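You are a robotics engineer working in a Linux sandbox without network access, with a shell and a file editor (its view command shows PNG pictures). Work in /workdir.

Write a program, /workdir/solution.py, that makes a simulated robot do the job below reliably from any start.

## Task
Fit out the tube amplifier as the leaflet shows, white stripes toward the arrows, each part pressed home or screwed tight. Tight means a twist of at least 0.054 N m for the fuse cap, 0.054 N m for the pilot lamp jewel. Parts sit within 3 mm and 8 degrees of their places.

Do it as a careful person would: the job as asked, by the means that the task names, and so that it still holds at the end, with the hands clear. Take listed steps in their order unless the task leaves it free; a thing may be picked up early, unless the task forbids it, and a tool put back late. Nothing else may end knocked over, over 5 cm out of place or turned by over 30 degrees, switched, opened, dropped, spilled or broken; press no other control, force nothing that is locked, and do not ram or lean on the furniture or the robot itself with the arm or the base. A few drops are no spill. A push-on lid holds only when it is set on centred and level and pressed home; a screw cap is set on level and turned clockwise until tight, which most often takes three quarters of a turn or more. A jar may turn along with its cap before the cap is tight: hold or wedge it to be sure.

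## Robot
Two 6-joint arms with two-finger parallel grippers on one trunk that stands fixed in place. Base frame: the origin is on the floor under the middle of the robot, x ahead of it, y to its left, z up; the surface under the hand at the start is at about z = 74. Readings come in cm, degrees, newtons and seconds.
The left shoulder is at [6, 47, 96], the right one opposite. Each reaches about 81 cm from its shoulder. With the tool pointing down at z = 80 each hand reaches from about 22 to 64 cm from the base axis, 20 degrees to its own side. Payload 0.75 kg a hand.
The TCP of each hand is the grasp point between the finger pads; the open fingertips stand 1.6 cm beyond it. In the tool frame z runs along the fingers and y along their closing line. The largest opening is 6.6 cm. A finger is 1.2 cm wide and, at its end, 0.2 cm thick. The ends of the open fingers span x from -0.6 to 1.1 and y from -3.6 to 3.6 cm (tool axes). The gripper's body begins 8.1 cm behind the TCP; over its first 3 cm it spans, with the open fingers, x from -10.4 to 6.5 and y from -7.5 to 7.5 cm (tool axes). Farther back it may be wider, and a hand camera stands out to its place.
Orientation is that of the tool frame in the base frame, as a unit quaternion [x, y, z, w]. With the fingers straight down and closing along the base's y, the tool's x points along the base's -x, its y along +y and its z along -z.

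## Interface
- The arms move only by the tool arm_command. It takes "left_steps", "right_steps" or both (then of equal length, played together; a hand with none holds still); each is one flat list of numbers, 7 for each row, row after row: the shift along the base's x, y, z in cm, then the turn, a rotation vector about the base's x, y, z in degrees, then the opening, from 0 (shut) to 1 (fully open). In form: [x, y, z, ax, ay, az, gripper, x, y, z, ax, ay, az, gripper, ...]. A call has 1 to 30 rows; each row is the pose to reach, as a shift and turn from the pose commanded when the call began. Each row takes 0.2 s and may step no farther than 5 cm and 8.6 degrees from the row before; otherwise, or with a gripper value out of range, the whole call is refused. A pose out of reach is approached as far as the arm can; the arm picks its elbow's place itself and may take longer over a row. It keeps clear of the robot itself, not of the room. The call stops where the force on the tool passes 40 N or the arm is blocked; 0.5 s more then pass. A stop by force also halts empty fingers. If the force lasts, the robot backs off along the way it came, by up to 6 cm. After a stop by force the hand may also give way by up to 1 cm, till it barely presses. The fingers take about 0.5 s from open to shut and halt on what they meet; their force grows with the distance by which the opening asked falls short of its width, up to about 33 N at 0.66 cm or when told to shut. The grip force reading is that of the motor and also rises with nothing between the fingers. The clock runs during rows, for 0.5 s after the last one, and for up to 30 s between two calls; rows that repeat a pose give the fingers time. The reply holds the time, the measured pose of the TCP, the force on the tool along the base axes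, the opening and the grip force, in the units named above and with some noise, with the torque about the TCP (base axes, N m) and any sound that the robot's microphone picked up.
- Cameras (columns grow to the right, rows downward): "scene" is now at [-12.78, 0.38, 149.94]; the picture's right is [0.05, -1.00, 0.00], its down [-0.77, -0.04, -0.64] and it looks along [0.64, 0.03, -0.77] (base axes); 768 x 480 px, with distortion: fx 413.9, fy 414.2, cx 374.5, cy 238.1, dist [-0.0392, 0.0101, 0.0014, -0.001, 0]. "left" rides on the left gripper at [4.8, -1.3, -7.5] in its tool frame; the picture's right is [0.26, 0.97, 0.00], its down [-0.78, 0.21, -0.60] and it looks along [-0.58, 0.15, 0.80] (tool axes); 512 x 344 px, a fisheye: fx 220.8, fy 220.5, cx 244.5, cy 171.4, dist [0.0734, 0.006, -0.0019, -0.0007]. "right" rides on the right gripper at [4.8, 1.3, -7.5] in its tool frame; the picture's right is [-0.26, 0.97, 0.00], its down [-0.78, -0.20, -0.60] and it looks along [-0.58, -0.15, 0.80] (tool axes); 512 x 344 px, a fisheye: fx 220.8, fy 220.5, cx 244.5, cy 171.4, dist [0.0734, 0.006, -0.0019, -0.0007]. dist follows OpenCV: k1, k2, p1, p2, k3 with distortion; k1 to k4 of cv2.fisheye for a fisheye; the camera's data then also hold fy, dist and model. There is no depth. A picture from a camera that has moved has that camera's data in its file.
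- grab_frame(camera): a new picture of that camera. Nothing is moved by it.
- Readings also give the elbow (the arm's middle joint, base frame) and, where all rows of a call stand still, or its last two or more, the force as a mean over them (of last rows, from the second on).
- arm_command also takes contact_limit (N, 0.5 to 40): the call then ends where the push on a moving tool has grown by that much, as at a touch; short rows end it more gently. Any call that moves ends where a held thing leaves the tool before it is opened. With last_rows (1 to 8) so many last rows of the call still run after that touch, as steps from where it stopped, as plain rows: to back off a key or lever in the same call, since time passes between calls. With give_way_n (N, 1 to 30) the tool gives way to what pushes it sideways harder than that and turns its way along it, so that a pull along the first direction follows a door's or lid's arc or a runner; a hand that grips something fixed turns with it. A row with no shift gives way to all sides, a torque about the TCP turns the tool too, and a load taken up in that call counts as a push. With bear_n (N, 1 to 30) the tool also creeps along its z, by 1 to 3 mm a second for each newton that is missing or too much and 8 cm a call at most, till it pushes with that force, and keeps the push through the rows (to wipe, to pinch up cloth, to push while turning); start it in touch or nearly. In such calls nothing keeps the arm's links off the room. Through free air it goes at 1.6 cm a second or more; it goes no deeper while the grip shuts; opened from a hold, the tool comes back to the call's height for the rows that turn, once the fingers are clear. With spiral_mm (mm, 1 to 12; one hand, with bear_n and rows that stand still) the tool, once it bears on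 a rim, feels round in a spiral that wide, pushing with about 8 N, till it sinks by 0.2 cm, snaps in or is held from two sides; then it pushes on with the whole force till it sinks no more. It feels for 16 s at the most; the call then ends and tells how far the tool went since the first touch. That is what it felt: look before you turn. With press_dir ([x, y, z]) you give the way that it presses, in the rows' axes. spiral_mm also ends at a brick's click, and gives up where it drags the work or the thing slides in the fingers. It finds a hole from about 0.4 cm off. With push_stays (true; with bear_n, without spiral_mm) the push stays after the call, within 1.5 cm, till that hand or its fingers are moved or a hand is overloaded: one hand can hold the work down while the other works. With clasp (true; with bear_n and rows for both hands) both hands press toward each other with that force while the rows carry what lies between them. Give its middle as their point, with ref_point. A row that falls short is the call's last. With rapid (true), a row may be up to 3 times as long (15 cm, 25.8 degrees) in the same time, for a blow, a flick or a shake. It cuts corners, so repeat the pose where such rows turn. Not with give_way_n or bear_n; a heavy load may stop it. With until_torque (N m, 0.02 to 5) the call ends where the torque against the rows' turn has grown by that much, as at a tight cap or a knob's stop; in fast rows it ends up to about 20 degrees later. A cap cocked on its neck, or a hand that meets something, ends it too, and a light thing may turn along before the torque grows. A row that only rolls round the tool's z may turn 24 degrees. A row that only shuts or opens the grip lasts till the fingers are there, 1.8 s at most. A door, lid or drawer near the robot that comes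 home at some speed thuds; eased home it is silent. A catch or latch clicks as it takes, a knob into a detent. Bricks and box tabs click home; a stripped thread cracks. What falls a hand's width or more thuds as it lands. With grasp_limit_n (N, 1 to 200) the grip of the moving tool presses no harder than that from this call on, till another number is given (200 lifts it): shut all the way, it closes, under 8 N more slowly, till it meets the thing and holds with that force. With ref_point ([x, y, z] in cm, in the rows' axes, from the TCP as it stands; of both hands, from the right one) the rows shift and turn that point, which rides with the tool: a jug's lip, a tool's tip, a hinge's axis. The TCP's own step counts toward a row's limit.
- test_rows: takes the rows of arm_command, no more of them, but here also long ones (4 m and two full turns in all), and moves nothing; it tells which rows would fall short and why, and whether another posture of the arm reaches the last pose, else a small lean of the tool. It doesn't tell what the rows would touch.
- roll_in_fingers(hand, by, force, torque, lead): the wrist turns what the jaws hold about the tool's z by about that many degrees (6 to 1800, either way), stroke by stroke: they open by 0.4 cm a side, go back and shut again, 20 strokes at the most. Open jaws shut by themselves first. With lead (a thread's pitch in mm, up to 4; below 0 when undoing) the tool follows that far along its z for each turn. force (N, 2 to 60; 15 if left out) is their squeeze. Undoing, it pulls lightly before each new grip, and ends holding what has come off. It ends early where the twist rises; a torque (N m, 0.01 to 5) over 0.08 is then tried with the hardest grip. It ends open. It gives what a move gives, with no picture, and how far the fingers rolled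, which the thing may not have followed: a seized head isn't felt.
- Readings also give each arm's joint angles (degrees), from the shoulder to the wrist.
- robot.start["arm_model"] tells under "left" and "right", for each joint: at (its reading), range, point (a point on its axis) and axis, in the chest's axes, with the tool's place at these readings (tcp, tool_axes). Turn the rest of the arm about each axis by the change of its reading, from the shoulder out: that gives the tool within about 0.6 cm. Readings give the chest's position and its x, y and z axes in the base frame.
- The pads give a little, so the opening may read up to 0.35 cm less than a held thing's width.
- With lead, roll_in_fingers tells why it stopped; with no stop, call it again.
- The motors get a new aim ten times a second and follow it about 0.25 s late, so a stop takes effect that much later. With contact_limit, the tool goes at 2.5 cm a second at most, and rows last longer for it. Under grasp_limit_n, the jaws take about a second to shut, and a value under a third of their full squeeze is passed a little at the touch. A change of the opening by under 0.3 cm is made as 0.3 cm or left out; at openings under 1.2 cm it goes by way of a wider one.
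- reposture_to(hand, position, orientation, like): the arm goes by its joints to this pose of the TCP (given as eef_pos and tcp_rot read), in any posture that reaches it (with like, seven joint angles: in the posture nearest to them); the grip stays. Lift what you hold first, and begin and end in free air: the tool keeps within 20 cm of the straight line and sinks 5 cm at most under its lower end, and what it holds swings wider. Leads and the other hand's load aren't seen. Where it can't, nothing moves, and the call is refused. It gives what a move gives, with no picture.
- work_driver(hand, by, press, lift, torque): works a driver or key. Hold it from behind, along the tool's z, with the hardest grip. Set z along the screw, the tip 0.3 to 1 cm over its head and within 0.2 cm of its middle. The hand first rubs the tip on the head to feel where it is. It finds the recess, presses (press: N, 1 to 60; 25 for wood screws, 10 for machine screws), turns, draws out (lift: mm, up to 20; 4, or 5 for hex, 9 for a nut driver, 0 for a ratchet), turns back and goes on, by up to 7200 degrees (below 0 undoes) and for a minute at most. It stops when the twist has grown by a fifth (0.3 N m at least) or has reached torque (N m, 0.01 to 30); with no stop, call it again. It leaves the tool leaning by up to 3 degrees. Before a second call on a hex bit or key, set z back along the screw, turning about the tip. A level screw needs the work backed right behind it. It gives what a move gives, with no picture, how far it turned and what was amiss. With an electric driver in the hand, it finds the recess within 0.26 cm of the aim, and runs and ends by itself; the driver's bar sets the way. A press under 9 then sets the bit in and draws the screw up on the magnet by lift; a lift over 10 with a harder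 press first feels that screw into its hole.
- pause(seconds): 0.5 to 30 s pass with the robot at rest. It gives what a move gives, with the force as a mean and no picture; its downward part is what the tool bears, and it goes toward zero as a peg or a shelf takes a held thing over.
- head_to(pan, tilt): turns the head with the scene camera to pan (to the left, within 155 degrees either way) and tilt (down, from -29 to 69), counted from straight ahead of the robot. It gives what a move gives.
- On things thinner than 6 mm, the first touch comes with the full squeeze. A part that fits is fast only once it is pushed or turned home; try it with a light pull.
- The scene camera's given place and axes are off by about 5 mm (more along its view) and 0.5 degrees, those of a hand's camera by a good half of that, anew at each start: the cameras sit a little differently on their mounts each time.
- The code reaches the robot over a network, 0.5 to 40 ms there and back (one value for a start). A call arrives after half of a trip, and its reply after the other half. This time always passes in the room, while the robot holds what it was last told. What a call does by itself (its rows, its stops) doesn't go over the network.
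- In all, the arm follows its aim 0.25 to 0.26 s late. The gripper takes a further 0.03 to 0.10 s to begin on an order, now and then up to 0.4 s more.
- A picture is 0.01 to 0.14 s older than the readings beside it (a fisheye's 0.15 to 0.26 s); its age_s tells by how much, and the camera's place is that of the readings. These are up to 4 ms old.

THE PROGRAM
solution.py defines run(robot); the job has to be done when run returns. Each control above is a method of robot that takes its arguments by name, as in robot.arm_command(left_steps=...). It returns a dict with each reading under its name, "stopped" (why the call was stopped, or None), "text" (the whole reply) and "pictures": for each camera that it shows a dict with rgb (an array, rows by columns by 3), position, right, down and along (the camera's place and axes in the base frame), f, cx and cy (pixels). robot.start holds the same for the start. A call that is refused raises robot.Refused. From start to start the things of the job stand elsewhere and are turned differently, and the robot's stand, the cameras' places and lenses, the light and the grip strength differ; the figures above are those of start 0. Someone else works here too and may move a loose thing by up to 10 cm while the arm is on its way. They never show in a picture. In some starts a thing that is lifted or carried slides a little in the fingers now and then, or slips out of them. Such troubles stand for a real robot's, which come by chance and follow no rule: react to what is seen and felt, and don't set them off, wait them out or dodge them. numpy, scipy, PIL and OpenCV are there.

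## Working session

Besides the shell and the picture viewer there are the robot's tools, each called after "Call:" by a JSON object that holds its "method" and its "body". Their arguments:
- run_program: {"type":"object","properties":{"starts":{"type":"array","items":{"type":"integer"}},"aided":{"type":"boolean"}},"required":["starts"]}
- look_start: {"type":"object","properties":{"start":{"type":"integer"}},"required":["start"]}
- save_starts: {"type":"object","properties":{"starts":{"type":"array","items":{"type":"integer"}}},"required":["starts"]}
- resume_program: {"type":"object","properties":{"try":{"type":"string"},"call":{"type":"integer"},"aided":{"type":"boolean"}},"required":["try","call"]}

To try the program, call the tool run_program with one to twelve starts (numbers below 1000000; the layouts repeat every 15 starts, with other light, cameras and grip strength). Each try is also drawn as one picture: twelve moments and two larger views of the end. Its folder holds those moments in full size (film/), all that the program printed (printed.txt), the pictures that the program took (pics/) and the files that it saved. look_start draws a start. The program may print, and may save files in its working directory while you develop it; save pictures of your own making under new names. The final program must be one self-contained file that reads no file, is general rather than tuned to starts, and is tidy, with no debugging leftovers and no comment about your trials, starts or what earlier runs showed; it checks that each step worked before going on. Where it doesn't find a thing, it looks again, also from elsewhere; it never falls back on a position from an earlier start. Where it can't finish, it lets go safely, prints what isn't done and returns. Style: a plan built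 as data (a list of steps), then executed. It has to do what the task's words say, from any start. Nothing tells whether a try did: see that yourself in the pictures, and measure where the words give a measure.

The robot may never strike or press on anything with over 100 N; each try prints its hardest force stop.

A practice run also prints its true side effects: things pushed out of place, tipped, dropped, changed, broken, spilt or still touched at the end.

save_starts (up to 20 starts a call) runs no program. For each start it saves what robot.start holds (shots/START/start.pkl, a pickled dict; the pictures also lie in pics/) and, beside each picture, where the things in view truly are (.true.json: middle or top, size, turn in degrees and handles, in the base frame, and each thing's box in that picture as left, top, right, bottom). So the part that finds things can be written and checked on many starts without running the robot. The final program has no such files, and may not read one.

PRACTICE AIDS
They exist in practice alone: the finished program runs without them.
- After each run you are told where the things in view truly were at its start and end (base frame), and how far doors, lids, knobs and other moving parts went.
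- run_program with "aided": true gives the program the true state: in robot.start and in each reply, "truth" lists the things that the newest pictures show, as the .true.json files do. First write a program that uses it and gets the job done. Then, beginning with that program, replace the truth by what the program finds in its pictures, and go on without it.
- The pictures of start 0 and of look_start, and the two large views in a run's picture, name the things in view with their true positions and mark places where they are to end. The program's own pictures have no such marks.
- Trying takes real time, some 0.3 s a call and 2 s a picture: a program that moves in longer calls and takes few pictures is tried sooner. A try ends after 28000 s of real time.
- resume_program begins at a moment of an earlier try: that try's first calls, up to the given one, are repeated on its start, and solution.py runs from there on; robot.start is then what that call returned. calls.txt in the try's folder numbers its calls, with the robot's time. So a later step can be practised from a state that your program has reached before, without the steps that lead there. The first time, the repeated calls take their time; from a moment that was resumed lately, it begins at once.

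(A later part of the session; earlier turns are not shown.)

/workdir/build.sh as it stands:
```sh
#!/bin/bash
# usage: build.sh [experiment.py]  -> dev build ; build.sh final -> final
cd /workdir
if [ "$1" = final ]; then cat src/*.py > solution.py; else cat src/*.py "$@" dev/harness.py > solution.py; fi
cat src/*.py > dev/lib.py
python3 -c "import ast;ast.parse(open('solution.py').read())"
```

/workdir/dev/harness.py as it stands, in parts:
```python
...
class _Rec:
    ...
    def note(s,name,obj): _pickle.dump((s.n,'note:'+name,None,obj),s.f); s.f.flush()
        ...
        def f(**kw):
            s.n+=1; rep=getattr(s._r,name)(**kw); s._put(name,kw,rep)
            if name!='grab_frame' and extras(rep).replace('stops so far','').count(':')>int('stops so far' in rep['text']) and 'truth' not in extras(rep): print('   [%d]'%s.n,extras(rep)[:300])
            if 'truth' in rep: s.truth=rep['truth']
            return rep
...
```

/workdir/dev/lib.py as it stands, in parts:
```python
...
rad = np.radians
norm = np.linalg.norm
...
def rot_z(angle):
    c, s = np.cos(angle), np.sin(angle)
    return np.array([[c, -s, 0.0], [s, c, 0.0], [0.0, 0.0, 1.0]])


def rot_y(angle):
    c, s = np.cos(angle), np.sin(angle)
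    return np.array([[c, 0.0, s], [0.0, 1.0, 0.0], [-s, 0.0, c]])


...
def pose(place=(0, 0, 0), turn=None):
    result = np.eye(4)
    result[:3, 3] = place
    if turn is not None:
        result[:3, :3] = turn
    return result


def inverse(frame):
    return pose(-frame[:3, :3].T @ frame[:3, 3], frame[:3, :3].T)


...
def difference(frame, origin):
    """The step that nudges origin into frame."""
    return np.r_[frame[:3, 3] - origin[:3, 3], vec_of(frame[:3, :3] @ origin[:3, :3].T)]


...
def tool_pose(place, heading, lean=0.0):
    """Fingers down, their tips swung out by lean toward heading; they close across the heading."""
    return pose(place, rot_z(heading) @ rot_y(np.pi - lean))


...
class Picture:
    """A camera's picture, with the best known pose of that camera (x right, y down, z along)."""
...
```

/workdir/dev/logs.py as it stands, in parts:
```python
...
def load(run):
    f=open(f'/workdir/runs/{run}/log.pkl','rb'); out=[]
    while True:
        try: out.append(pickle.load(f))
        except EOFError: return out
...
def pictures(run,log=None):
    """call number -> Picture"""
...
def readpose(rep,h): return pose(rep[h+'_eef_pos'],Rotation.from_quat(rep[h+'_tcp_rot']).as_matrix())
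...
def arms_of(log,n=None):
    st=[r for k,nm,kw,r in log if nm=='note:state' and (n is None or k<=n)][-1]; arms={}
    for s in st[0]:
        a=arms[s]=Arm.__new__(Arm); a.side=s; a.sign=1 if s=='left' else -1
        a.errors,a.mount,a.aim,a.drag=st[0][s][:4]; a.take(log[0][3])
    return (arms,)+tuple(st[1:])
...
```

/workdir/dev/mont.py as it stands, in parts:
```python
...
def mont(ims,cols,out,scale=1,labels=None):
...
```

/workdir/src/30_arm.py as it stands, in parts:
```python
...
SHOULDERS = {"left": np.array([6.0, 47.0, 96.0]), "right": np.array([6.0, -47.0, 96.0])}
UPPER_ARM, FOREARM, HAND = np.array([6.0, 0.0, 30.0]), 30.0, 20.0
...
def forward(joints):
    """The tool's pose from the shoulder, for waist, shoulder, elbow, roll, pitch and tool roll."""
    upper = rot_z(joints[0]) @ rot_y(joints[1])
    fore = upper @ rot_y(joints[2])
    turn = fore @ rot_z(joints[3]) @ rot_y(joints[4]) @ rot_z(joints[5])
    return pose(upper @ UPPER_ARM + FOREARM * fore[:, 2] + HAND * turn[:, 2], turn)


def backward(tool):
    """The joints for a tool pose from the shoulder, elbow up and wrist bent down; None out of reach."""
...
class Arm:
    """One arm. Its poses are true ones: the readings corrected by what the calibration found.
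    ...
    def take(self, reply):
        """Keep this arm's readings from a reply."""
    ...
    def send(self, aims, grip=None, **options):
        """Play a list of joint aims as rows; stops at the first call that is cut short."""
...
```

Call:
{"method": "resume_program", "body": {"try": "008_start4", "call": 38, "aided": true}}

```text
start 4: the program ran to its end; ended at 311 s after 205 calls; force stops 0; side effects: none; picture: runs/015_start4/film.png
truly, at the start (base frame, cm): amplifier chassis middle [49.8, -2.7, 80.1], turned -89.0 degrees; glass fuse middle [53.6, -32.9, 76.0], turned -83.0 degrees; power tube middle [66.0, 39.0, 80.2], turned -87.0 degrees; power tube middle [64.2, 32.8, 80.2], turned -142.0 degrees; power tube middle [62.4, 26.7, 80.2], turned -107.0 degrees; power tube middle [60.3, 40.7, 80.2], turned -52.0 degrees; rectifier tube middle [59.6, -35.6, 81.0], turned -108.0 degrees; plug-in capacitor middle [58.8, -28.9, 79.2], turned -53.0 degrees; plug-in capacitor middle [60.3, -41.8, 79.2], turned -133.0 degrees; preamp tube middle [58.5, 34.5, 78.3], turned -127.0 degrees; tube shield middle [39.7, 23.9, 77.1], turned -105.0 degrees; control knob middle [29.2, -13.6, 75.0], turned -65.0 degrees; preamp tube middle [56.7, 28.4, 78.3], turned -67.0 degrees; tube shield middle [34.6, 15.3, 77.1], turned -114.0 degrees; control knob middle [38.7, -25.6, 75.0], turned -102.0 degrees; preamp tube middle [51.3, 30.0, 78.3], turned -97.0 degrees
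truly, at the end (base frame, cm): amplifier chassis middle [49.8, -2.7, 80.1], turned -89.0 degrees; power tube middle [66.1, 39.0, 80.2], turned -86.0 degrees; power tube middle [64.2, 32.8, 80.2], turned -141.0 degrees; power tube middle [62.4, 26.7, 80.2], turned -106.0 degrees; power tube middle [60.3, 40.7, 80.2], turned -51.0 degrees; rectifier tube middle [59.7, -35.6, 81.0], turned -109.0 degrees; plug-in capacitor middle [59.0, -28.8, 79.2], turned -54.0 degrees; plug-in capacitor middle [60.4, -41.8, 79.2], turned -134.0 degrees; preamp tube middle [58.5, 34.5, 78.3], turned -126.0 degrees; tube shield middle [45.0, 8.7, 82.9], turned -115.0 degrees; control knob middle [29.2, -13.6, 75.0], turned -65.0 degrees; preamp tube middle [56.7, 28.4, 78.3], turned -66.0 degrees; tube shield middle [34.6, 15.3, 77.1], turned -114.0 degrees; control knob middle [41.2, -17.5, 80.9], turned -102.0 degrees; preamp tube middle [40.9, 10.2, 80.7], turned 108.0 degrees; tube shield middle [32.2, 26.9, 77.1], turned -117.0 degrees
7] M [-0.32 -0.18  0.  ] op 2.74 33.1 
    centre [44.9, 9.4, 83.8] yaw -103.0 tilt 9 foot_top_z [80.4, 87.3]
  END centre [45.0, 8.7, 82.9] yaw -115.0 tilt 0 foot_top_z [79.8, 86.1]
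PICK control knob [3.1, 3.1, 2.1] centre [38.7, -25.6, 75.0] yaw -102.0 tilt 0 foot_top_z [74.0, 76.1]
 closed off [-0.04 -0.05 -0.08] rot [0.19 0.22 0.31] e [-0.15 -0.94  0.3  -0.05  0.09  0.15] F [-6.2 -3.1  5.9] M [ 0.23 -0.26  0.  ] op 2.28 32.8 
  lifted centre [39.0, -25.4, 78.5] yaw -102.0 tilt 1 foot_top_z [77.4, 79.6] [ 39.16 -25.46  77.47]
  hover centre [41.3, -17.5, 83.0] yaw -102.0 tilt 0 foot_top_z [82.0, 84.1] model [ 41.42 -17.6   82.03] spot [ 41.43 -17.58  81.  ]
  lowered off [-0.05  0.14  0.41] rot [-0.68  0.1  -0.02] e [-0.23 -1.86  0.24  0.    0.65  0.08] F [-8.2 -5.7 15.4] M [-0.25  0.25 -0.02] op 2.28 33.3 
    centre [41.2, -17.4, 80.9] yaw -102.0 tilt 0 foot_top_z [79.9, 82.0]
   [146] heard: snap
  press [-1.09 -1.1  -1.21 -1.21 -1.23 -1.28 -1.33]
  pressed off [-0.05  0.11  0.17] rot [-0.59 -0.11 -0.  ] e [-0.22 -0.62  0.36 -0.05  0.48  0.12] F [-1.6 -0.1  6.4] M [ 0.11 -0.23  0.03] op 2.28 32.8 
    centre [41.2, -17.4, 80.8] yaw -102.0 tilt 0 foot_top_z [79.8, 81.9]
  END centre [41.2, -17.5, 80.9] yaw -102.0 tilt 0 foot_top_z [79.8, 81.9]
PICK glass fuse [0.6, 0.6, 3.2] centre [53.6, -32.9, 76.0] yaw -83.0 tilt 0 foot_top_z [74.4, 77.6]
 closed off [ 0.14  0.02 -0.16] rot [ 0.66 -0.39 -0.38] e [-0.22 -0.53  0.14  0.21  0.28  0.17] F [0.1 0.4 4.5] M [0.07 0.14 0.  ] op 0.48 33.2 
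  lifted centre [53.9, -32.8, 79.3] yaw -84.0 tilt 1 foot_top_z [77.7, 80.9] [ 54.02 -32.93  77.65]
  hover centre [45.5, -8.7, 84.1] yaw -83.0 tilt 1 foot_top_z [82.5, 85.7] model [45.68 -8.75 82.44] spot [45.68 -8.81 81.7 ]
  lowered off [-0.09  0.19  0.04] rot [ 0.49 -0.14  0.16] e [-0.08 -0.9   0.66 -0.35 -0.3   0.5 ] F [2.1 1.1 5.2] M [-0.27  0.26 -0.02] op 0.48 33.0 
    centre [45.4, -8.7, 81.3] yaw -83.0 tilt 1 foot_top_z [79.7, 83.0]
  END centre [45.4, -8.6, 81.2] yaw -83.0 tilt 0 foot_top_z [79.6, 82.8]
[('plug-in capacitor', [59.0, -28.8, 79.2], [3.5, 3.5, 8.9]), ('plug-in capacitor', [60.4, -41.8, 79.2], [3.5, 3.5, 8.9])]
[('amplifier chassis', [49.8, -2.7, 80.1], [36.0, 23.0, 12.2]), ('plug-in capacitor', [59.0, -28.8, 79.2], [3.5, 3.5, 8.9]), ('plug-in capacitor', [60.4, -41.8, 79.2], [3.5, 3.5, 8.9]), ('control knob', [29.2, -13.6, 75.0], [3.1, 3.1, 2.1]), ('control knob', [41.2, -17.5, 80.9], [3.1, 3.1, 2.1])]
state at 205
real time 236, cpu 2, calls 205
```

```bash
cd /workdir; cut -c1-330 runs/015*/printed.txt | head -24
```

```text
PICK preamp tube [2.1, 2.1, 5.6] centre [51.3, 30.0, 78.3] yaw -97.0 tilt 0 foot_top_z [75.5, 81.1]
 closed off [ 0.06  0.11 -0.12] rot [-0.07 -0.79 -0.  ] e [ 0.07 -0.86  0.36 -0.31 -0.19  0.59] F [ 2.6 -1.6  3.9] M [0.   0.29 0.01] op 1.96 33.1 
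  lifted centre [51.8, 30.1, 82.0] yaw -96.0 tilt 0 foot_top_z [79.2, 84.8] [51.93 29.95 79.2 ]
  hover centre [45.5, 8.7, 84.0] yaw -88.0 tilt 1 foot_top_z [81.2, 86.9] model [45.41  8.59 81.27] spot [45.39  8.59 80.6 ]
  lowered off [ 0.11 -0.13  1.03] rot [-0.71  0.04 -0.31] e [-0.05 -1.1   0.13  0.6  -0.08 -0.41] F [ 0.7 -0.1  8. ] M [0.26 0.19 0.01] op 1.96 33.5 
    centre [45.3, 8.5, 83.4] yaw -89.0 tilt 0 foot_top_z [80.6, 86.2]
  press [ 0.03  0.02  0.02  0.03  0.02  0.01 -0.02]
  pressed off [-0.06 -0.05  0.98] rot [-0.68  0.51 -0.44] e [-0.03 -0.34  0.16  0.46 -0.16 -0.21] F [ 1.  -2.   4.9] M [ 0.   -0.12 -0.04] op 1.93 32.8 
    centre [45.2, 8.6, 83.4] yaw -89.0 tilt 2 foot_top_z [80.5, 86.2]
  END centre [41.2, 9.2, 80.7] yaw -72.0 tilt 90 foot_top_z [79.2, 82.1]
PICK tube shield [2.7, 2.8, 6.3] centre [39.7, 23.9, 77.1] yaw -105.0 tilt 0 foot_top_z [74.0, 80.3]
 closed off [0.03 0.01 0.02] rot [-0.21  0.12  0.19] e [ 0.23 -1.39  0.17 -0.16  0.35  0.27] F [-3.   1.6  4.5] M [-0.09 -0.29 -0.03] op 2.71 32.9 
  lifted centre [40.2, 23.6, 80.7] yaw -105.0 tilt 1 foot_top_z [77.5, 83.9] [40.36 23.58 77.54]
  hover centre [45.3, 8.6, 89.9] yaw -105.0 tilt 0 foot_top_z [86.8, 93.1] model [45.42  8.57 86.77] spot [45.39  8.59 80.6 ]
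  lowered off [0.06 0.17 1.14] rot [-4.52 -3.39 -0.21] e [ 0.22  0.46 -0.41 -0.11  0.16  0.18] F [ 11.  -10.4   4.1] M [ 0.28  0.3  -0.05] op 2.71 32.8 
    centre [45.1, 9.0, 83.8] yaw -106.0 tilt 4 foot_top_z [80.5, 87.1]
  press [-4.86 -4.86 -4.86 -4.87 -4.87 -4.97 -5.04]
  pressed off [-0.37  0.7   0.93] rot [-3.94 -2.72  0.77] e [ 0.14  0.21 -0.49  0.1   0.21 -0.36] F [ 3.1 -2.2  1.7] M [-0.32 -0.18  0.  ] op 2.74 33.1 
    centre [44.9, 9.4, 83.8] yaw -103.0 tilt 9 foot_top_z [80.4, 87.3]
  END centre [45.0, 8.7, 82.9] yaw -115.0 tilt 0 foot_top_z [79.8, 86.1]
PICK control knob [3.1, 3.1, 2.1] centre [38.7, -25.6, 75.0] yaw -102.0 tilt 0 foot_top_z [74.0, 76.1]
 closed off [-0.04 -0.05 -0.08] rot [0.19 0.22 0.31] e [-0.15 -0.94  0.3  -0.05  0.09  0.15] F [-6.2 -3.1  5.9] M [ 0.23 -0.26  0.  ] op 2.28 32.8 
  lifted centre [39.0, -25.4, 78.5] yaw -102.0 tilt 1 foot_top_z [77.4, 79.6] [ 39.16 -25.46  77.47]
  hover centre [41.3, -17.5, 83.0] yaw -102.0 tilt 0 foot_top_z [82.0, 84.1] model [ 41.42 -17.6   82.03] spot [ 41.43 -17.58  81.  ]
```

```bash
cd /workdir; python3 - <<'E'
import sys; sys.path.insert(0,'dev')
from logs import *
run='015_start4'; log=load(run); print(log[0][3]['pictures'].keys()); 
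import glob,os
fs=sorted(glob.glob(f'runs/{run}/pics/*.png')); print(len(fs),[os.path.basename(f) for f in fs][:8])
P=pictures(run,log); ks=[k for k in P if isinstance(k,int)]; print(ks)
fs=[f for f in fs if not os.path.basename(f).startswith('000')][-len(ks):]
mont([cv2.imread(f)[20:270,120:400] for f in fs],7,'v/a.png',1,ks)
E
```

```text
dict_keys([])
29 ['052_left.png', '068_left.png', '073_left.png', '084_left.png', '094_left.png', '104_left.png', '107_left.png', '112_left.png']
[3, 16, 20, 29, 38, 46, 49, 53, 63, 67, 73, 95, 103, 106, 111, 121, 125, 130, 144, 152, 155, 159, 170, 174, 183, 195, 198, 201, 204]
```

View /workdir/v/a.png

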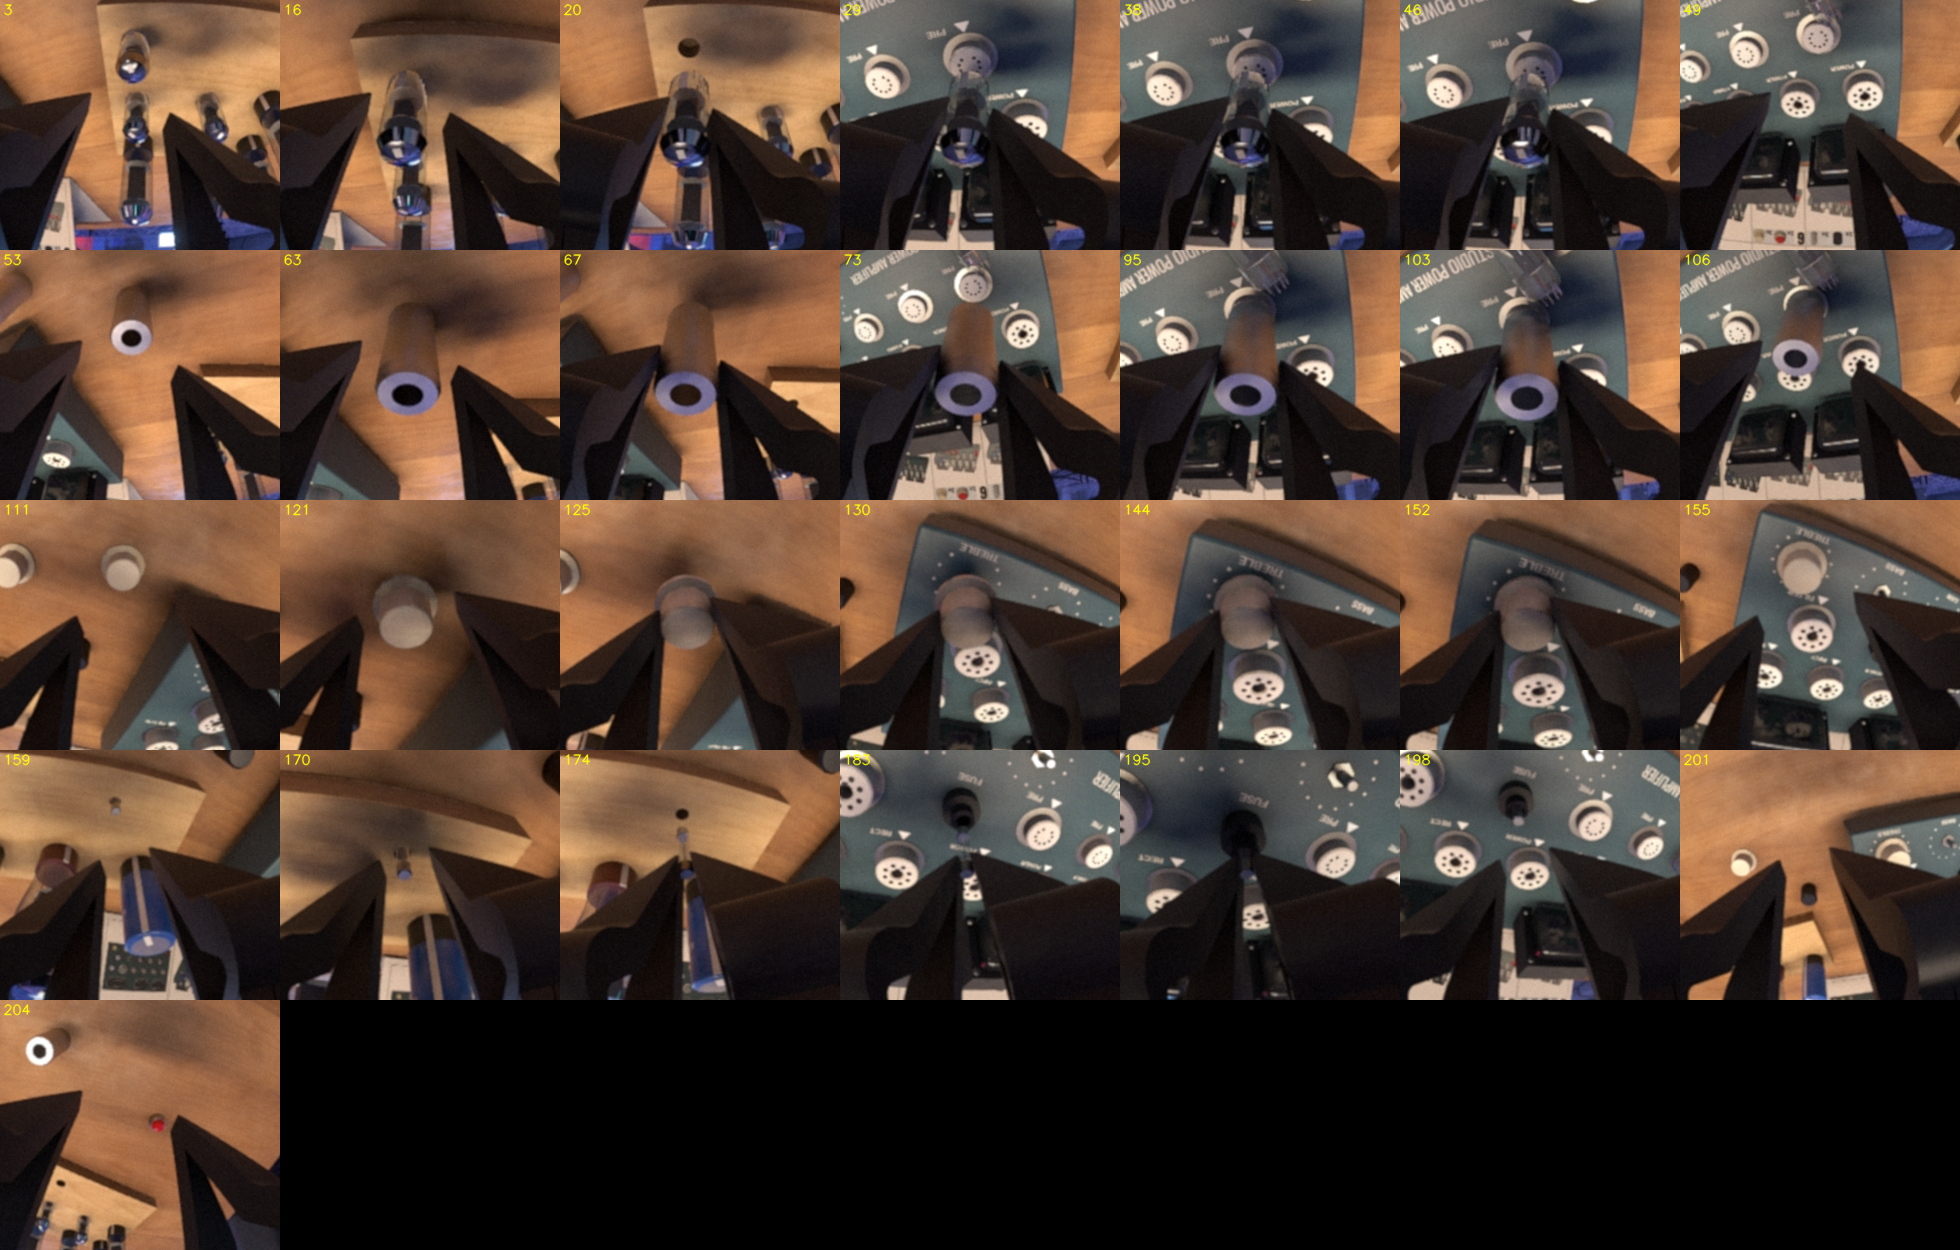

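```bash
cd /workdir
cat > dev/e11.py <<'E'
def run(robot):
    rng=np.random.default_rng(int(robot.start['left_eef_pos'][0]*100))
    arms={s:Arm(robot,s) for s in SHOULDERS}
    for a in arms.values():
        T=tool_pose([28,a.sign*36,104],0); q=backward(pose(-SHOULDERS[a.side])@T)
        like=np.degrees(q); like[[0,3,5]]*=-a.sign
        a.take(robot.reposture_to(hand=a.side,position=list(T[:3,3]),orientation=list(Rotation.from_matrix(T[:3,:3]).as_quat()),like=[float(v) for v in np.insert(like,2,0)]))
        a.aim=q; print(a.reply['clock'],np.degrees(a.joints-q),a.reply[a.side+'_joint angles'],like)
    def go(a,q,rest,step=None):
        n=int(np.max(abs(q-a.aim))/rad(step or 3))+1
        while True:
            b=np.linspace(a.aim,q,n+1); st=np.array([difference(forward(y),forward(x)) for x,y in zip(b,b[1:])])
            if norm(st[:,:3],axis=1).max()<4.5 and norm(st[:,3:],axis=1).max()<rad(8): break
            n+=1
        a.send(list(b[1:])+[q]*rest)
    for a in arms.values():
        for i in range(14 if a.sign>0 else 7):
            while True:
                r=rng.uniform(33,74); w=rad(rng.uniform(18,30)) if a.sign>0 else rad(rng.uniform(15,50)); z=rng.uniform(82,94) if a.sign>0 else rng.uniform(93,97)
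                if a.sign<0: r=min(r,62 if w>rad(25) else 52)
                T=tool_pose([r*np.cos(w),r*np.sin(w),z-96],w+rad(rng.uniform(-35,35)),rad(rng.uniform(0,50))); q=backward(T)
                if q is not None and q[4]>rad(25) and q[2]>rad(42) and abs(q[3])<rad(50): break
            go(a,q,0,5)
            for k in range(4):
                d=rng.choice([-1,1],6) if k%2==0 else -d
                q0=a.joints.copy(); go(a,q+d*rad([1,2.2,1.6,1.5,1.5,2]),2,0.8)
                robot.note('band',(a.side,a.joints,a.aim,d,a.joints-q0))
        go(a,backward(pose(-SHOULDERS[a.side])@tool_pose([28,a.sign*36,104],0)),0,5)
E
./build.sh dev/aid.py dev/e11.py
```

```text
(no output)
```

Call:
{"method": "run_program", "body": {"starts": [4,19,7], "aided": true}}

```text
start 4: the program ran to its end; ended at 228 s after 109 calls; force stops 0; side effects: none; picture: runs/016_start4/film.png
truly, at the start (base frame, cm): amplifier chassis middle [49.8, -2.7, 80.1], turned -89.0 degrees; glass fuse middle [53.6, -32.9, 76.0], turned -83.0 degrees; power tube middle [66.0, 39.0, 80.2], turned -87.0 degrees; power tube middle [64.2, 32.8, 80.2], turned -142.0 degrees; power tube middle [62.4, 26.7, 80.2], turned -107.0 degrees; power tube middle [60.3, 40.7, 80.2], turned -52.0 degrees; rectifier tube middle [59.6, -35.6, 81.0], turned -108.0 degrees; plug-in capacitor middle [58.8, -28.9, 79.2], turned -53.0 degrees; plug-in capacitor middle [60.3, -41.8, 79.2], turned -133.0 degrees; preamp tube middle [58.5, 34.5, 78.3], turned -127.0 degrees; tube shield middle [39.7, 23.9, 77.1], turned -105.0 degrees; control knob middle [29.2, -13.6, 75.0], turned -65.0 degrees; preamp tube middle [56.7, 28.4, 78.3], turned -67.0 degrees; tube shield middle [34.6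, 15.3, 77.1], turned -114.0 degrees; control knob middle [38.7, -25.6, 75.0], turned -102.0 degrees; preamp tube middle [51.3, 30.0, 78.3], turned -97.0 degrees
truly, at the end (base frame, cm): amplifier chassis middle [49.8, -2.7, 80.1], turned -89.0 degrees; glass fuse middle [53.6, -32.9, 76.0], turned -83.0 degrees; power tube middle [66.0, 39.0, 80.2], turned -87.0 degrees; power tube middle [64.2, 32.8, 80.2], turned -142.0 degrees; power tube middle [62.4, 26.7, 80.2], turned -107.0 degrees; power tube middle [60.3, 40.7, 80.2], turned -52.0 degrees; rectifier tube middle [59.6, -35.6, 81.0], turned -108.0 degrees; plug-in capacitor middle [58.8, -28.9, 79.2], turned -53.0 degrees; plug-in capacitor middle [60.3, -41.8, 79.2], turned -133.0 degrees; preamp tube middle [58.5, 34.5, 78.3], turned -127.0 degrees; tube shield middle [39.7, 23.9, 77.1], turned -105.0 degrees; control knob middle [29.2, -13.6, 75.0], turned -65.0 degrees; preamp tube middle [56.7, 28.4, 78.3], turned -67.0 degrees; tube shield middle [34.6, 15.3, 77.1], turned -114.0 degrees; control knob middle [38.7, -25.6, 75.0], turned -102.0 degrees; preamp tube middle [51.3, 30.0, 78.3], turned -97.0 degrees
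1.4 [-0.26  1.43 -0.28  0.04  0.29 -0.27] [26.8, -19.8, 0.0, 115.0, 0.0, 86.2, 26.8] [ 26.57 -21.34 115.4   -0.    85.93  26.57]
2.9 [ 0.33  1.38 -0.13 -0.05 -0.33  0.21] [26.8, -19.9, 0.0, 115.2, 0.0, 85.6, 26.7] [ 26.57 -21.34 115.4   -0.    85.93  26.57]
real time 122, cpu 1, calls 109

start 19: the program ran to its end; ended at 224 s after 109 calls; force stops 0; side effects: none; picture: runs/016_start19/film.png
truly, at the start (base frame, cm): amplifier chassis middle [49.8, -2.7, 80.1], turned -89.0 degrees; power tube middle [66.0, 39.0, 80.2], turned -87.0 degrees; power tube middle [64.2, 32.8, 80.2], turned -142.0 degrees; power tube middle [62.4, 26.7, 80.2], turned -107.0 degrees; power tube middle [60.3, 40.7, 80.2], turned -52.0 degrees; rectifier tube middle [59.6, -35.6, 81.0], turned -108.0 degrees; plug-in capacitor middle [58.8, -28.9, 79.2], turned -53.0 degrees; plug-in capacitor middle [60.3, -41.8, 79.2], turned -133.0 degrees; preamp tube middle [58.5, 34.5, 78.3], turned -127.0 degrees; tube shield middle [39.7, 23.9, 77.1], turned -105.0 degrees; control knob middle [29.2, -13.6, 75.0], turned -65.0 degrees; preamp tube middle [56.7, 28.4, 78.3], turned -67.0 degrees; tube shield middle [34.6, 15.3, 77.1], turned -114.0 degrees; control knob middle [38.7, -25.6, 75.0], turned -102.0 degrees; preamp tube middle [51.3, 30.0, 78.3], turned -97.0 degrees; tube shield middle [32.2, 26.9, 77.1], turned -117.0 degrees
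truly, at the end (base frame, cm): amplifier chassis middle [49.8, -2.7, 80.1], turned -89.0 degrees; power tube middle [66.0, 39.0, 80.2], turned -87.0 degrees; power tube middle [64.2, 32.8, 80.2], turned -142.0 degrees; power tube middle [62.4, 26.7, 80.2], turned -107.0 degrees; power tube middle [60.3, 40.7, 80.2], turned -52.0 degrees; rectifier tube middle [59.6, -35.6, 81.0], turned -108.0 degrees; plug-in capacitor middle [58.8, -28.9, 79.2], turned -53.0 degrees; plug-in capacitor middle [60.3, -41.8, 79.2], turned -133.0 degrees; preamp tube middle [58.5, 34.5, 78.3], turned -127.0 degrees; tube shield middle [39.7, 23.9, 77.1], turned -105.0 degrees; control knob middle [29.2, -13.6, 75.0], turned -65.0 degrees; preamp tube middle [56.7, 28.4, 78.3], turned -67.0 degrees; tube shield middle [34.6, 15.3, 77.1], turned -114.0 degrees; control knob middle [38.7, -25.6, 75.0], turned -102.0 degrees; preamp tube middle [51.3, 30.0, 78.3], turned -97.0 degrees; tube shield middle [32.2, 26.9, 77.1], turned -117.0 degrees
1.5 [-0.25  1.37 -0.19 -0.06  0.21 -0.36] [26.8, -19.8, 0.0, 115.1, 0.1, 86.2, 26.9] [ 26.57 -21.34 115.4   -0.    85.93  26.57]
3.0 [ 0.13  1.5  -0.17 -0.05  0.1  -0.09] [26.6, -19.7, 0.0, 115.1, 0.0, 86.1, 26.4] [ 26.57 -21.34 115.4   -0.    85.93  26.57]
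real time 121, cpu 1, calls 109

start 7: the program ran to its end; ended at 229 s after 109 calls; force stops 0; side effects: none; picture: runs/016_start7/film.png
truly, at the start (base frame, cm): amplifier chassis middle [49.9, -0.5, 80.1], turned -90.0 degrees; power tube middle [64.6, 40.2, 80.2], turned -57.0 degrees; power tube middle [66.0, 33.9, 80.2], turned -112.0 degrees; power tube middle [67.4, 27.7, 80.2], turned -77.0 degrees; power tube middle [58.7, 38.8, 80.2], turned -22.0 degrees; rectifier tube middle [62.0, -35.3, 81.0], turned -110.0 degrees; plug-in capacitor middle [61.4, -28.5, 79.2], turned -55.0 degrees; plug-in capacitor middle [62.5, -41.4, 79.2], turned -135.0 degrees; preamp tube middle [60.2, 32.6, 78.3], turned -97.0 degrees; tube shield middle [38.2, 21.9, 77.1], turned -101.0 degrees; control knob middle [48.1, -22.3, 75.0], turned -109.0 degrees; preamp tube middle [61.6, 26.4, 78.3], turned -37.0 degrees; tube shield middle [39.2, 26.7, 77.1], turned -86.0 degrees; control knob middle [32.8, -19.8, 75.0], turned -81.0 degrees; preamp tube middle [56.1, 25.1, 78.3], turned -67.0 degrees; tube shield middle [46.3, 34.9, 77.1], turned -56.0 degrees
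truly, at the end (base frame, cm): amplifier chassis middle [49.9, -0.5, 80.1], turned -90.0 degrees; power tube middle [64.6, 40.2, 80.2], turned -57.0 degrees; power tube middle [66.0, 33.9, 80.2], turned -112.0 degrees; power tube middle [67.4, 27.7, 80.2], turned -77.0 degrees; power tube middle [58.7, 38.8, 80.2], turned -22.0 degrees; rectifier tube middle [62.0, -35.3, 81.0], turned -110.0 degrees; plug-in capacitor middle [61.4, -28.5, 79.2], turned -55.0 degrees; plug-in capacitor middle [62.5, -41.4, 79.2], turned -135.0 degrees; preamp tube middle [60.2, 32.6, 78.3], turned -97.0 degrees; tube shield middle [38.2, 21.9, 77.1], turned -101.0 degrees; control knob middle [48.1, -22.3, 75.0], turned -109.0 degrees; preamp tube middle [61.6, 26.4, 78.3], turned -37.0 degrees; tube shield middle [39.2, 26.7, 77.1], turned -86.0 degrees; control knob middle [32.8, -19.8, 75.0], turned -81.0 degrees; preamp tube middle [56.1, 25.1, 78.3], turned -67.0 degrees; tube shield middle [46.3, 34.9, 77.1], turned -56.0 degrees
1.4 [-0.25  1.5  -0.28  0.05  0.22 -0.26] [26.8, -19.8, 0.0, 115.1, -0.1, 86.1, 26.8] [ 26.57 -21.34 115.4   -0.    85.93  26.57]
3.0 [ 0.14  1.5  -0.42 -0.05  0.1   0.03] [26.6, -19.8, 0.0, 115.0, 0.0, 86.0, 26.4] [ 26.57 -21.34 115.4   -0.    85.93  26.57]
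real time 123, cpu 1, calls 109
```

```bash
cd /workdir; cat > dev/band.py <<'E'
import sys; sys.path.insert(0,'dev')
from logs import *
def feats(q):
    u=rot_y(q[1]); f=u@rot_y(q[2]); h=(f@rot_z(q[3])@rot_y(q[4]))
    return np.array([(u@UPPER_ARM)[0]/30,f[0,2],h[0,2],h[1,2]])
for j in range(6):
  print('joint',j)
  for run in('016_start4','016_start19','016_start7'):
    D=[r for n,nm,k,r in load(run) if nm=='note:band']
    for side in('left','right'):
        S=[d for d in D if d[0]==side and d[3][j]*d[4][j]>rad(.3)]
        e=np.degrees([d[1][j]-d[2][j] for d in S]); s=np.array([d[3][j] for d in S]); F=np.array([feats(d[1]) for d in S])
        A=np.c_[np.ones(len(e)),-s]; c=np.linalg.lstsq(A,e,rcond=None)[0]
        B=np.c_[np.ones(len(e)),F[:,:3]]; B=np.c_[B,-s[:,None]*B]; c2=np.linalg.lstsq(B,e,rcond=None)[0]
        print('  ',run[4:],side,len(e),c,'%.2f'%(A@c-e).std(),'|',c2,'%.2f'%(B@c2-e).std())
E
python3 dev/band.py
```

```text
joint 0
   start4 left 51 [0.02 0.13] 0.14 | [-0.2  -0.15  0.36  0.    0.2   0.03 -0.09 -0.02] 0.13
   start4 right 25 [-0.01  0.1 ] 0.12 | [-5.59 -1.76  6.91  0.03 -1.17 -0.02  1.29  0.27] 0.08
   start19 left 47 [-0.    0.15] 0.10 | [ 0.1   0.14 -0.19 -0.11 -0.04 -0.1   0.26  0.09] 0.10
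   start19 right 26 [-0.01  0.15] 0.09 | [ 0.3   0.25 -0.38 -0.2   0.43 -0.05 -0.26 -0.08] 0.08
   start7 left 46 [-0.01  0.13] 0.11 | [-0.36 -0.06  0.41  0.06 -0.38  0.14  0.53 -0.17] 0.09
   start7 right 23 [0.  0.1] 0.08 | [-0.21 -0.02  0.27 -0.09  0.91  0.02 -0.84 -0.14] 0.07
joint 1
   start4 left 47 [1.32 1.07] 0.44 | [0.52 1.21 0.04 0.28 0.02 0.64 0.72 0.26] 0.20
   start4 right 24 [1.31 1.11] 0.34 | [ 2.13  1.3  -1.55 -0.24 -2.6  -0.14  4.04  0.08] 0.17
   start19 left 42 [1.41 1.09] 0.35 | [0.04 1.16 0.66 0.04 0.02 0.41 0.89 0.08] 0.15
   start19 right 20 [1.32 1.18] 0.32 | [ 0.93  1.45 -0.25 -0.11  0.2   0.39  0.89  0.06] 0.15
   start7 left 44 [1.28 1.11] 0.31 | [ 0.62  1.1   0.06  0.04  0.84  0.72 -0.16  0.14] 0.12
   start7 right 24 [1.21 0.94] 0.28 | [ 1.6   1.37 -1.05 -0.06  1.85  0.63 -1.18 -0.22] 0.10
joint 2
   start4 left 51 [0.31 0.47] 0.41 | [-0.77 -0.12  1.18  0.41  0.42  0.12 -0.23  0.54] 0.38
   start4 right 25 [0.36 0.42] 0.28 | [-3.76 -1.7   5.24  0.18 -5.4  -1.04  6.58  0.53] 0.22
   start19 left 50 [0.31 0.36] 0.25 | [ 0.12 -0.02  0.17  0.2   0.64  0.1  -0.39  0.01] 0.24
   start19 right 25 [0.33 0.41] 0.19 | [ 0.91  0.11 -0.68  0.03  3.3  -0.1  -3.13  0.01] 0.16
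   start7 left 49 [0.41 0.45] 0.24 | [ 0.08  0.15  0.21  0.25  0.13 -0.11  0.36  0.25] 0.22
   start7 right 25 [0.41 0.4 ] 0.14 | [ 0.36 -0.03  0.09 -0.15 -0.61 -0.43  1.23  0.28] 0.12
joint 3
   start4 left 47 [0.01 0.09] 0.23 | [-0.01  0.15 -0.16  0.25  0.08  0.12  0.02 -0.26] 0.21
   start4 right 25 [-0.04  0.23] 0.23 | [  8.12   2.85 -10.34   0.21   1.15   0.93  -1.57   0.28] 0.20
   start19 left 52 [0.04 0.14] 0.23 | [-0.14 -0.29  0.31  0.36  1.03  0.74 -1.46 -0.22] 0.18
   start19 right 25 [0.03 0.15] 0.28 | [-1.45 -0.55  1.72  0.39  0.02  0.03  0.14  0.01] 0.27
   start7 left 52 [0.02 0.15] 0.18 | [-0.56 -0.03  0.64  0.14  0.84  0.12 -0.78 -0.28] 0.16
   start7 right 25 [-0.05  0.13] 0.21 | [ 3.1   0.34 -3.46 -0.4   0.7  -0.16 -0.54  0.02] 0.18
joint 4
   start4 left 52 [0.09 0.18] 0.30 | [ 0.17  0.19 -0.24  0.06  0.73 -0.14 -0.47 -0.2 ] 0.28
   start4 right 27 [0.08 0.2 ] 0.22 | [ 5.    2.2  -6.64  0.59  0.78 -0.04 -0.6   0.03] 0.19
   start19 left 51 [0.1  0.19] 0.20 | [-0.71 -0.3   1.1   0.06  0.26 -0.12  0.04 -0.06] 0.18
   start19 right 24 [0.07 0.19] 0.24 | [-3.37 -0.54  3.86  0.43 -3.06 -0.37  3.59  0.36] 0.22
   start7 left 49 [0.04 0.18] 0.24 | [ 0.03 -0.15  0.05  0.24  0.21  0.04 -0.03 -0.18] 0.24
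   start7 right 27 [0.04 0.29] 0.21 | [-1.16 -0.06  1.19  0.41 -0.78 -0.14  1.21  0.  ] 0.20
joint 5
   start4 left 55 [-0.02  0.17] 0.27 | [-0.75 -0.32  1.17 -0.29  0.31  0.22 -0.33  0.05] 0.25
   start4 right 25 [0.06 0.28] 0.21 | [-7.75 -2.39  9.66 -0.05  1.35  0.58 -1.53  0.28] 0.17
   start19 left 45 [-0.03  0.06] 0.29 | [ 0.36  0.46 -0.75 -0.03 -0.11  0.74 -0.22 -0.43] 0.23
   start19 right 24 [0.   0.19] 0.32 | [-2.33 -0.03  2.56  0.04  3.76  0.71 -3.98 -0.68] 0.30
   start7 left 50 [0.02 0.2 ] 0.24 | [-0.49 -0.11  0.59  0.26  1.46  0.06 -1.51  0.29] 0.22
   start7 right 24 [-0.01  0.15] 0.25 | [-3.18 -0.77  3.85 -0.08  2.19  0.62 -2.43 -0.33] 0.17
```

```bash
cd /workdir; cat > dev/band.py <<'E'
import sys; sys.path.insert(0,'dev')
from logs import *
def feats(q):
    u=rot_y(q[1]); f=u@rot_y(q[2]); h=(f@rot_z(q[3])@rot_y(q[4]))
    return np.array([(u@UPPER_ARM)[0]/30,f[0,2],h[0,2]])
D=[r for run in('016_start4','016_start19','016_start7') for n,nm,k,r in load(run) if nm=='note:band']
for j in range(6):
    S=[d for d in D if d[3][j]*d[4][j]>rad(.3)]
    e=np.degrees([d[1][j]-d[2][j] for d in S]); s=np.array([d[3] for d in S]); F=np.array([feats(d[1]) for d in S]); dq=np.degrees([d[4][j] for d in S])
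    B=np.c_[np.ones(len(e)),F]; B=np.c_[B,-s[:,j:j+1]*B,np.delete(s,j,1),dq]; c=np.linalg.lstsq(B,e,rcond=None)[0]
    print(j,len(e),c[:4],c[4:8],c[8:13],c[13:],'%.2f'%(B@c-e).std())
    if j in(1,2):
        g=F@([1,.65,.25] if j==1 else [0,.65,.25]); B=np.c_[np.ones(len(e)),g]; B=np.c_[B,-s[:,j:j+1]*B]; c=np.linalg.lstsq(B,e,rcond=None)[0]; print('    ',c,'%.2f'%(B@c-e).std(),g.min(),g.max())
    if j in (2,4,5): print(np.sort(e[s[:,j]>0])[::4]); print(np.sort(e[s[:,j]<0])[::4])
E
python3 dev/band.py; python3 - <<'E'
import sys; sys.path.insert(0,'/workdir/dev')
from logs import *
# pose in grab_frame reply versus preceding reading
log=load('015_start4'); arms,C,_=arms_of(log)
last=None
for n,nm,kw,rep in log:
    if nm=='arm_command': last=rep
    if nm=='grab_frame' and n<130:
        h=kw['camera']; a=arms[h]; d=rep['pictures'][h]; p=Picture({**d,'rgb':np.zeros((2,2,3))})
        print(n,np.degrees(backward(pose(-SHOULDERS[h])@p.pose@inverse(a.mount))-backward(pose(-SHOULDERS[h])@readpose(last,h))),d.get('age_s'))
print(d)
E
```

```text
0 218 [-0.05 -0.04  0.08 -0.02] [ 0.25  0.02 -0.05  0.  ] [-0.01  0.    0.02 -0.    0.  ] [0.06] 0.11
1 201 [0.15 1.1  0.58 0.14] [0.19 0.49 0.77 0.13] [-0.02  0.02  0.01 -0.   -0.01] [0.05] 0.17
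     [0.03 1.07 0.38 0.59] 0.18 0.618124210941374 1.7117769486854106
2 225 [-0.27 -0.13  0.68  0.25] [ 0.66  0.03 -0.28  0.17] [ 0.05  0.03  0.02  0.03 -0.  ] [0.03] 0.27
     [-0.13  0.73  0.25  0.25] 0.28 0.44855246424211054 0.8002559824665758
[-0.89 -0.51 -0.4  -0.34 -0.32 -0.29 -0.24 -0.2  -0.19 -0.17 -0.16 -0.14 -0.11 -0.1  -0.08 -0.06 -0.05 -0.04 -0.02  0.    0.04  0.06  0.11  0.14  0.16  0.18  0.28  0.36  0.56]
[-0.49  0.28  0.37  0.45  0.51  0.53  0.58  0.61  0.63  0.66  0.68  0.73  0.75  0.76  0.78  0.8   0.81  0.82  0.84  0.91  0.92  0.95  0.96  1.03  1.06  1.13  1.2   1.65]
3 226 [ 0.17  0.07 -0.25  0.12] [ 0.42  0.1  -0.22 -0.14] [ 0.01 -0.01 -0.02  0.01  0.03] [0.05] 0.22
4 230 [-0.05  0.1   0.05  0.11] [ 0.44 -0.07  0.01 -0.1 ] [-0.04 -0.03 -0.02  0.01  0.01] [0.08] 0.23
[-0.75 -0.49 -0.43 -0.4  -0.36 -0.32 -0.31 -0.29 -0.28 -0.26 -0.24 -0.23 -0.22 -0.19 -0.16 -0.15 -0.14 -0.11 -0.04 -0.01  0.03  0.04  0.07  0.09  0.12  0.19  0.27  0.35  0.77]
[-0.35 -0.17 -0.14 -0.02 -0.01  0.06  0.1   0.11  0.16  0.17  0.18  0.2   0.23  0.24  0.27  0.31  0.33  0.35  0.37  0.38  0.4   0.41  0.43  0.45  0.49  0.53  0.57  0.62  0.64  0.84]
5 223 [-0.52 -0.1   0.68 -0.1 ] [ 0.07  0.1   0.04 -0.02] [-0.01  0.    0.01  0.02  0.02] [-0.] 0.27
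[-1.06 -0.63 -0.56 -0.44 -0.41 -0.38 -0.35 -0.27 -0.26 -0.24 -0.23 -0.21 -0.2  -0.18 -0.16 -0.14 -0.12 -0.1  -0.05 -0.01  0.    0.02  0.06  0.09  0.16  0.24  0.41]
[-1.   -0.41 -0.23 -0.13 -0.11 -0.05 -0.02  0.01  0.03  0.06  0.09  0.1   0.12  0.13  0.17  0.18  0.18  0.21  0.26  0.3   0.31  0.36  0.36  0.4   0.43  0.45  0.55  0.6   0.7 ]
3 [ 0.02 -0.12  0.17 -0.06 -0.08  0.09] 0.236
16 [ 0.05 -0.07  0.06 -0.06 -0.02  0.11] 0.236
20 [ 0.   -0.1   0.15 -0.08 -0.12  0.11] 0.257
29 [-0.01 -0.11  0.1  -0.1  -0.03  0.04] 0.234
38 [-0.06 -0.1   0.09  0.07 -0.04 -0.08] 0.259
46 [-0.03 -0.05  0.05  0.08 -0.09 -0.03] 0.235
49 [-0.05 -0.11  0.13 -0.02 -0.11 -0.09] 0.227
53 [ 0.   -0.17  0.15 -0.06 -0.04  0.01] 0.226
63 [-0.06 -0.14  0.15 -0.   -0.13 -0.06] 0.238
67 [-0.11 -0.04 -0.01  0.15  0.07 -0.19] 0.259
73 [-0.04 -0.12  0.17  0.05 -0.14  0.06] 0.242
95 [-0.07 -0.1   0.09  0.1  -0.07 -0.11] 0.232
103 [-0.02 -0.11  0.18  0.01 -0.2   0.  ] 0.227
106 [-0.03 -0.08  0.09  0.09 -0.02 -0.07] 0.253
111 [-0.09 -0.12  0.25  0.02 -0.22 -0.03] 0.229
121 [-0.15 -0.12  0.28  0.21 -0.2  -0.27] 0.227
125 [-0.14 -0.11  0.21  0.07 -0.14 -0.14] 0.214
{'position': array([ 34.2 , -28.05,  87.21]), 'right': array([-0.41,  0.91,  0.04]), 'down': array([0.7 , 0.28, 0.66]), 'along': array([ 0.59,  0.3 , -0.75]), 'f': 220.8, 'cx': 244.5, 'cy': 171.4, 'fy': 220.5, 'dist': array([ 0.07,  0.01, -0.  , -0.  ]), 'model': 'fisheye', 'age_s': 0.214, 'rgb': None}
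```

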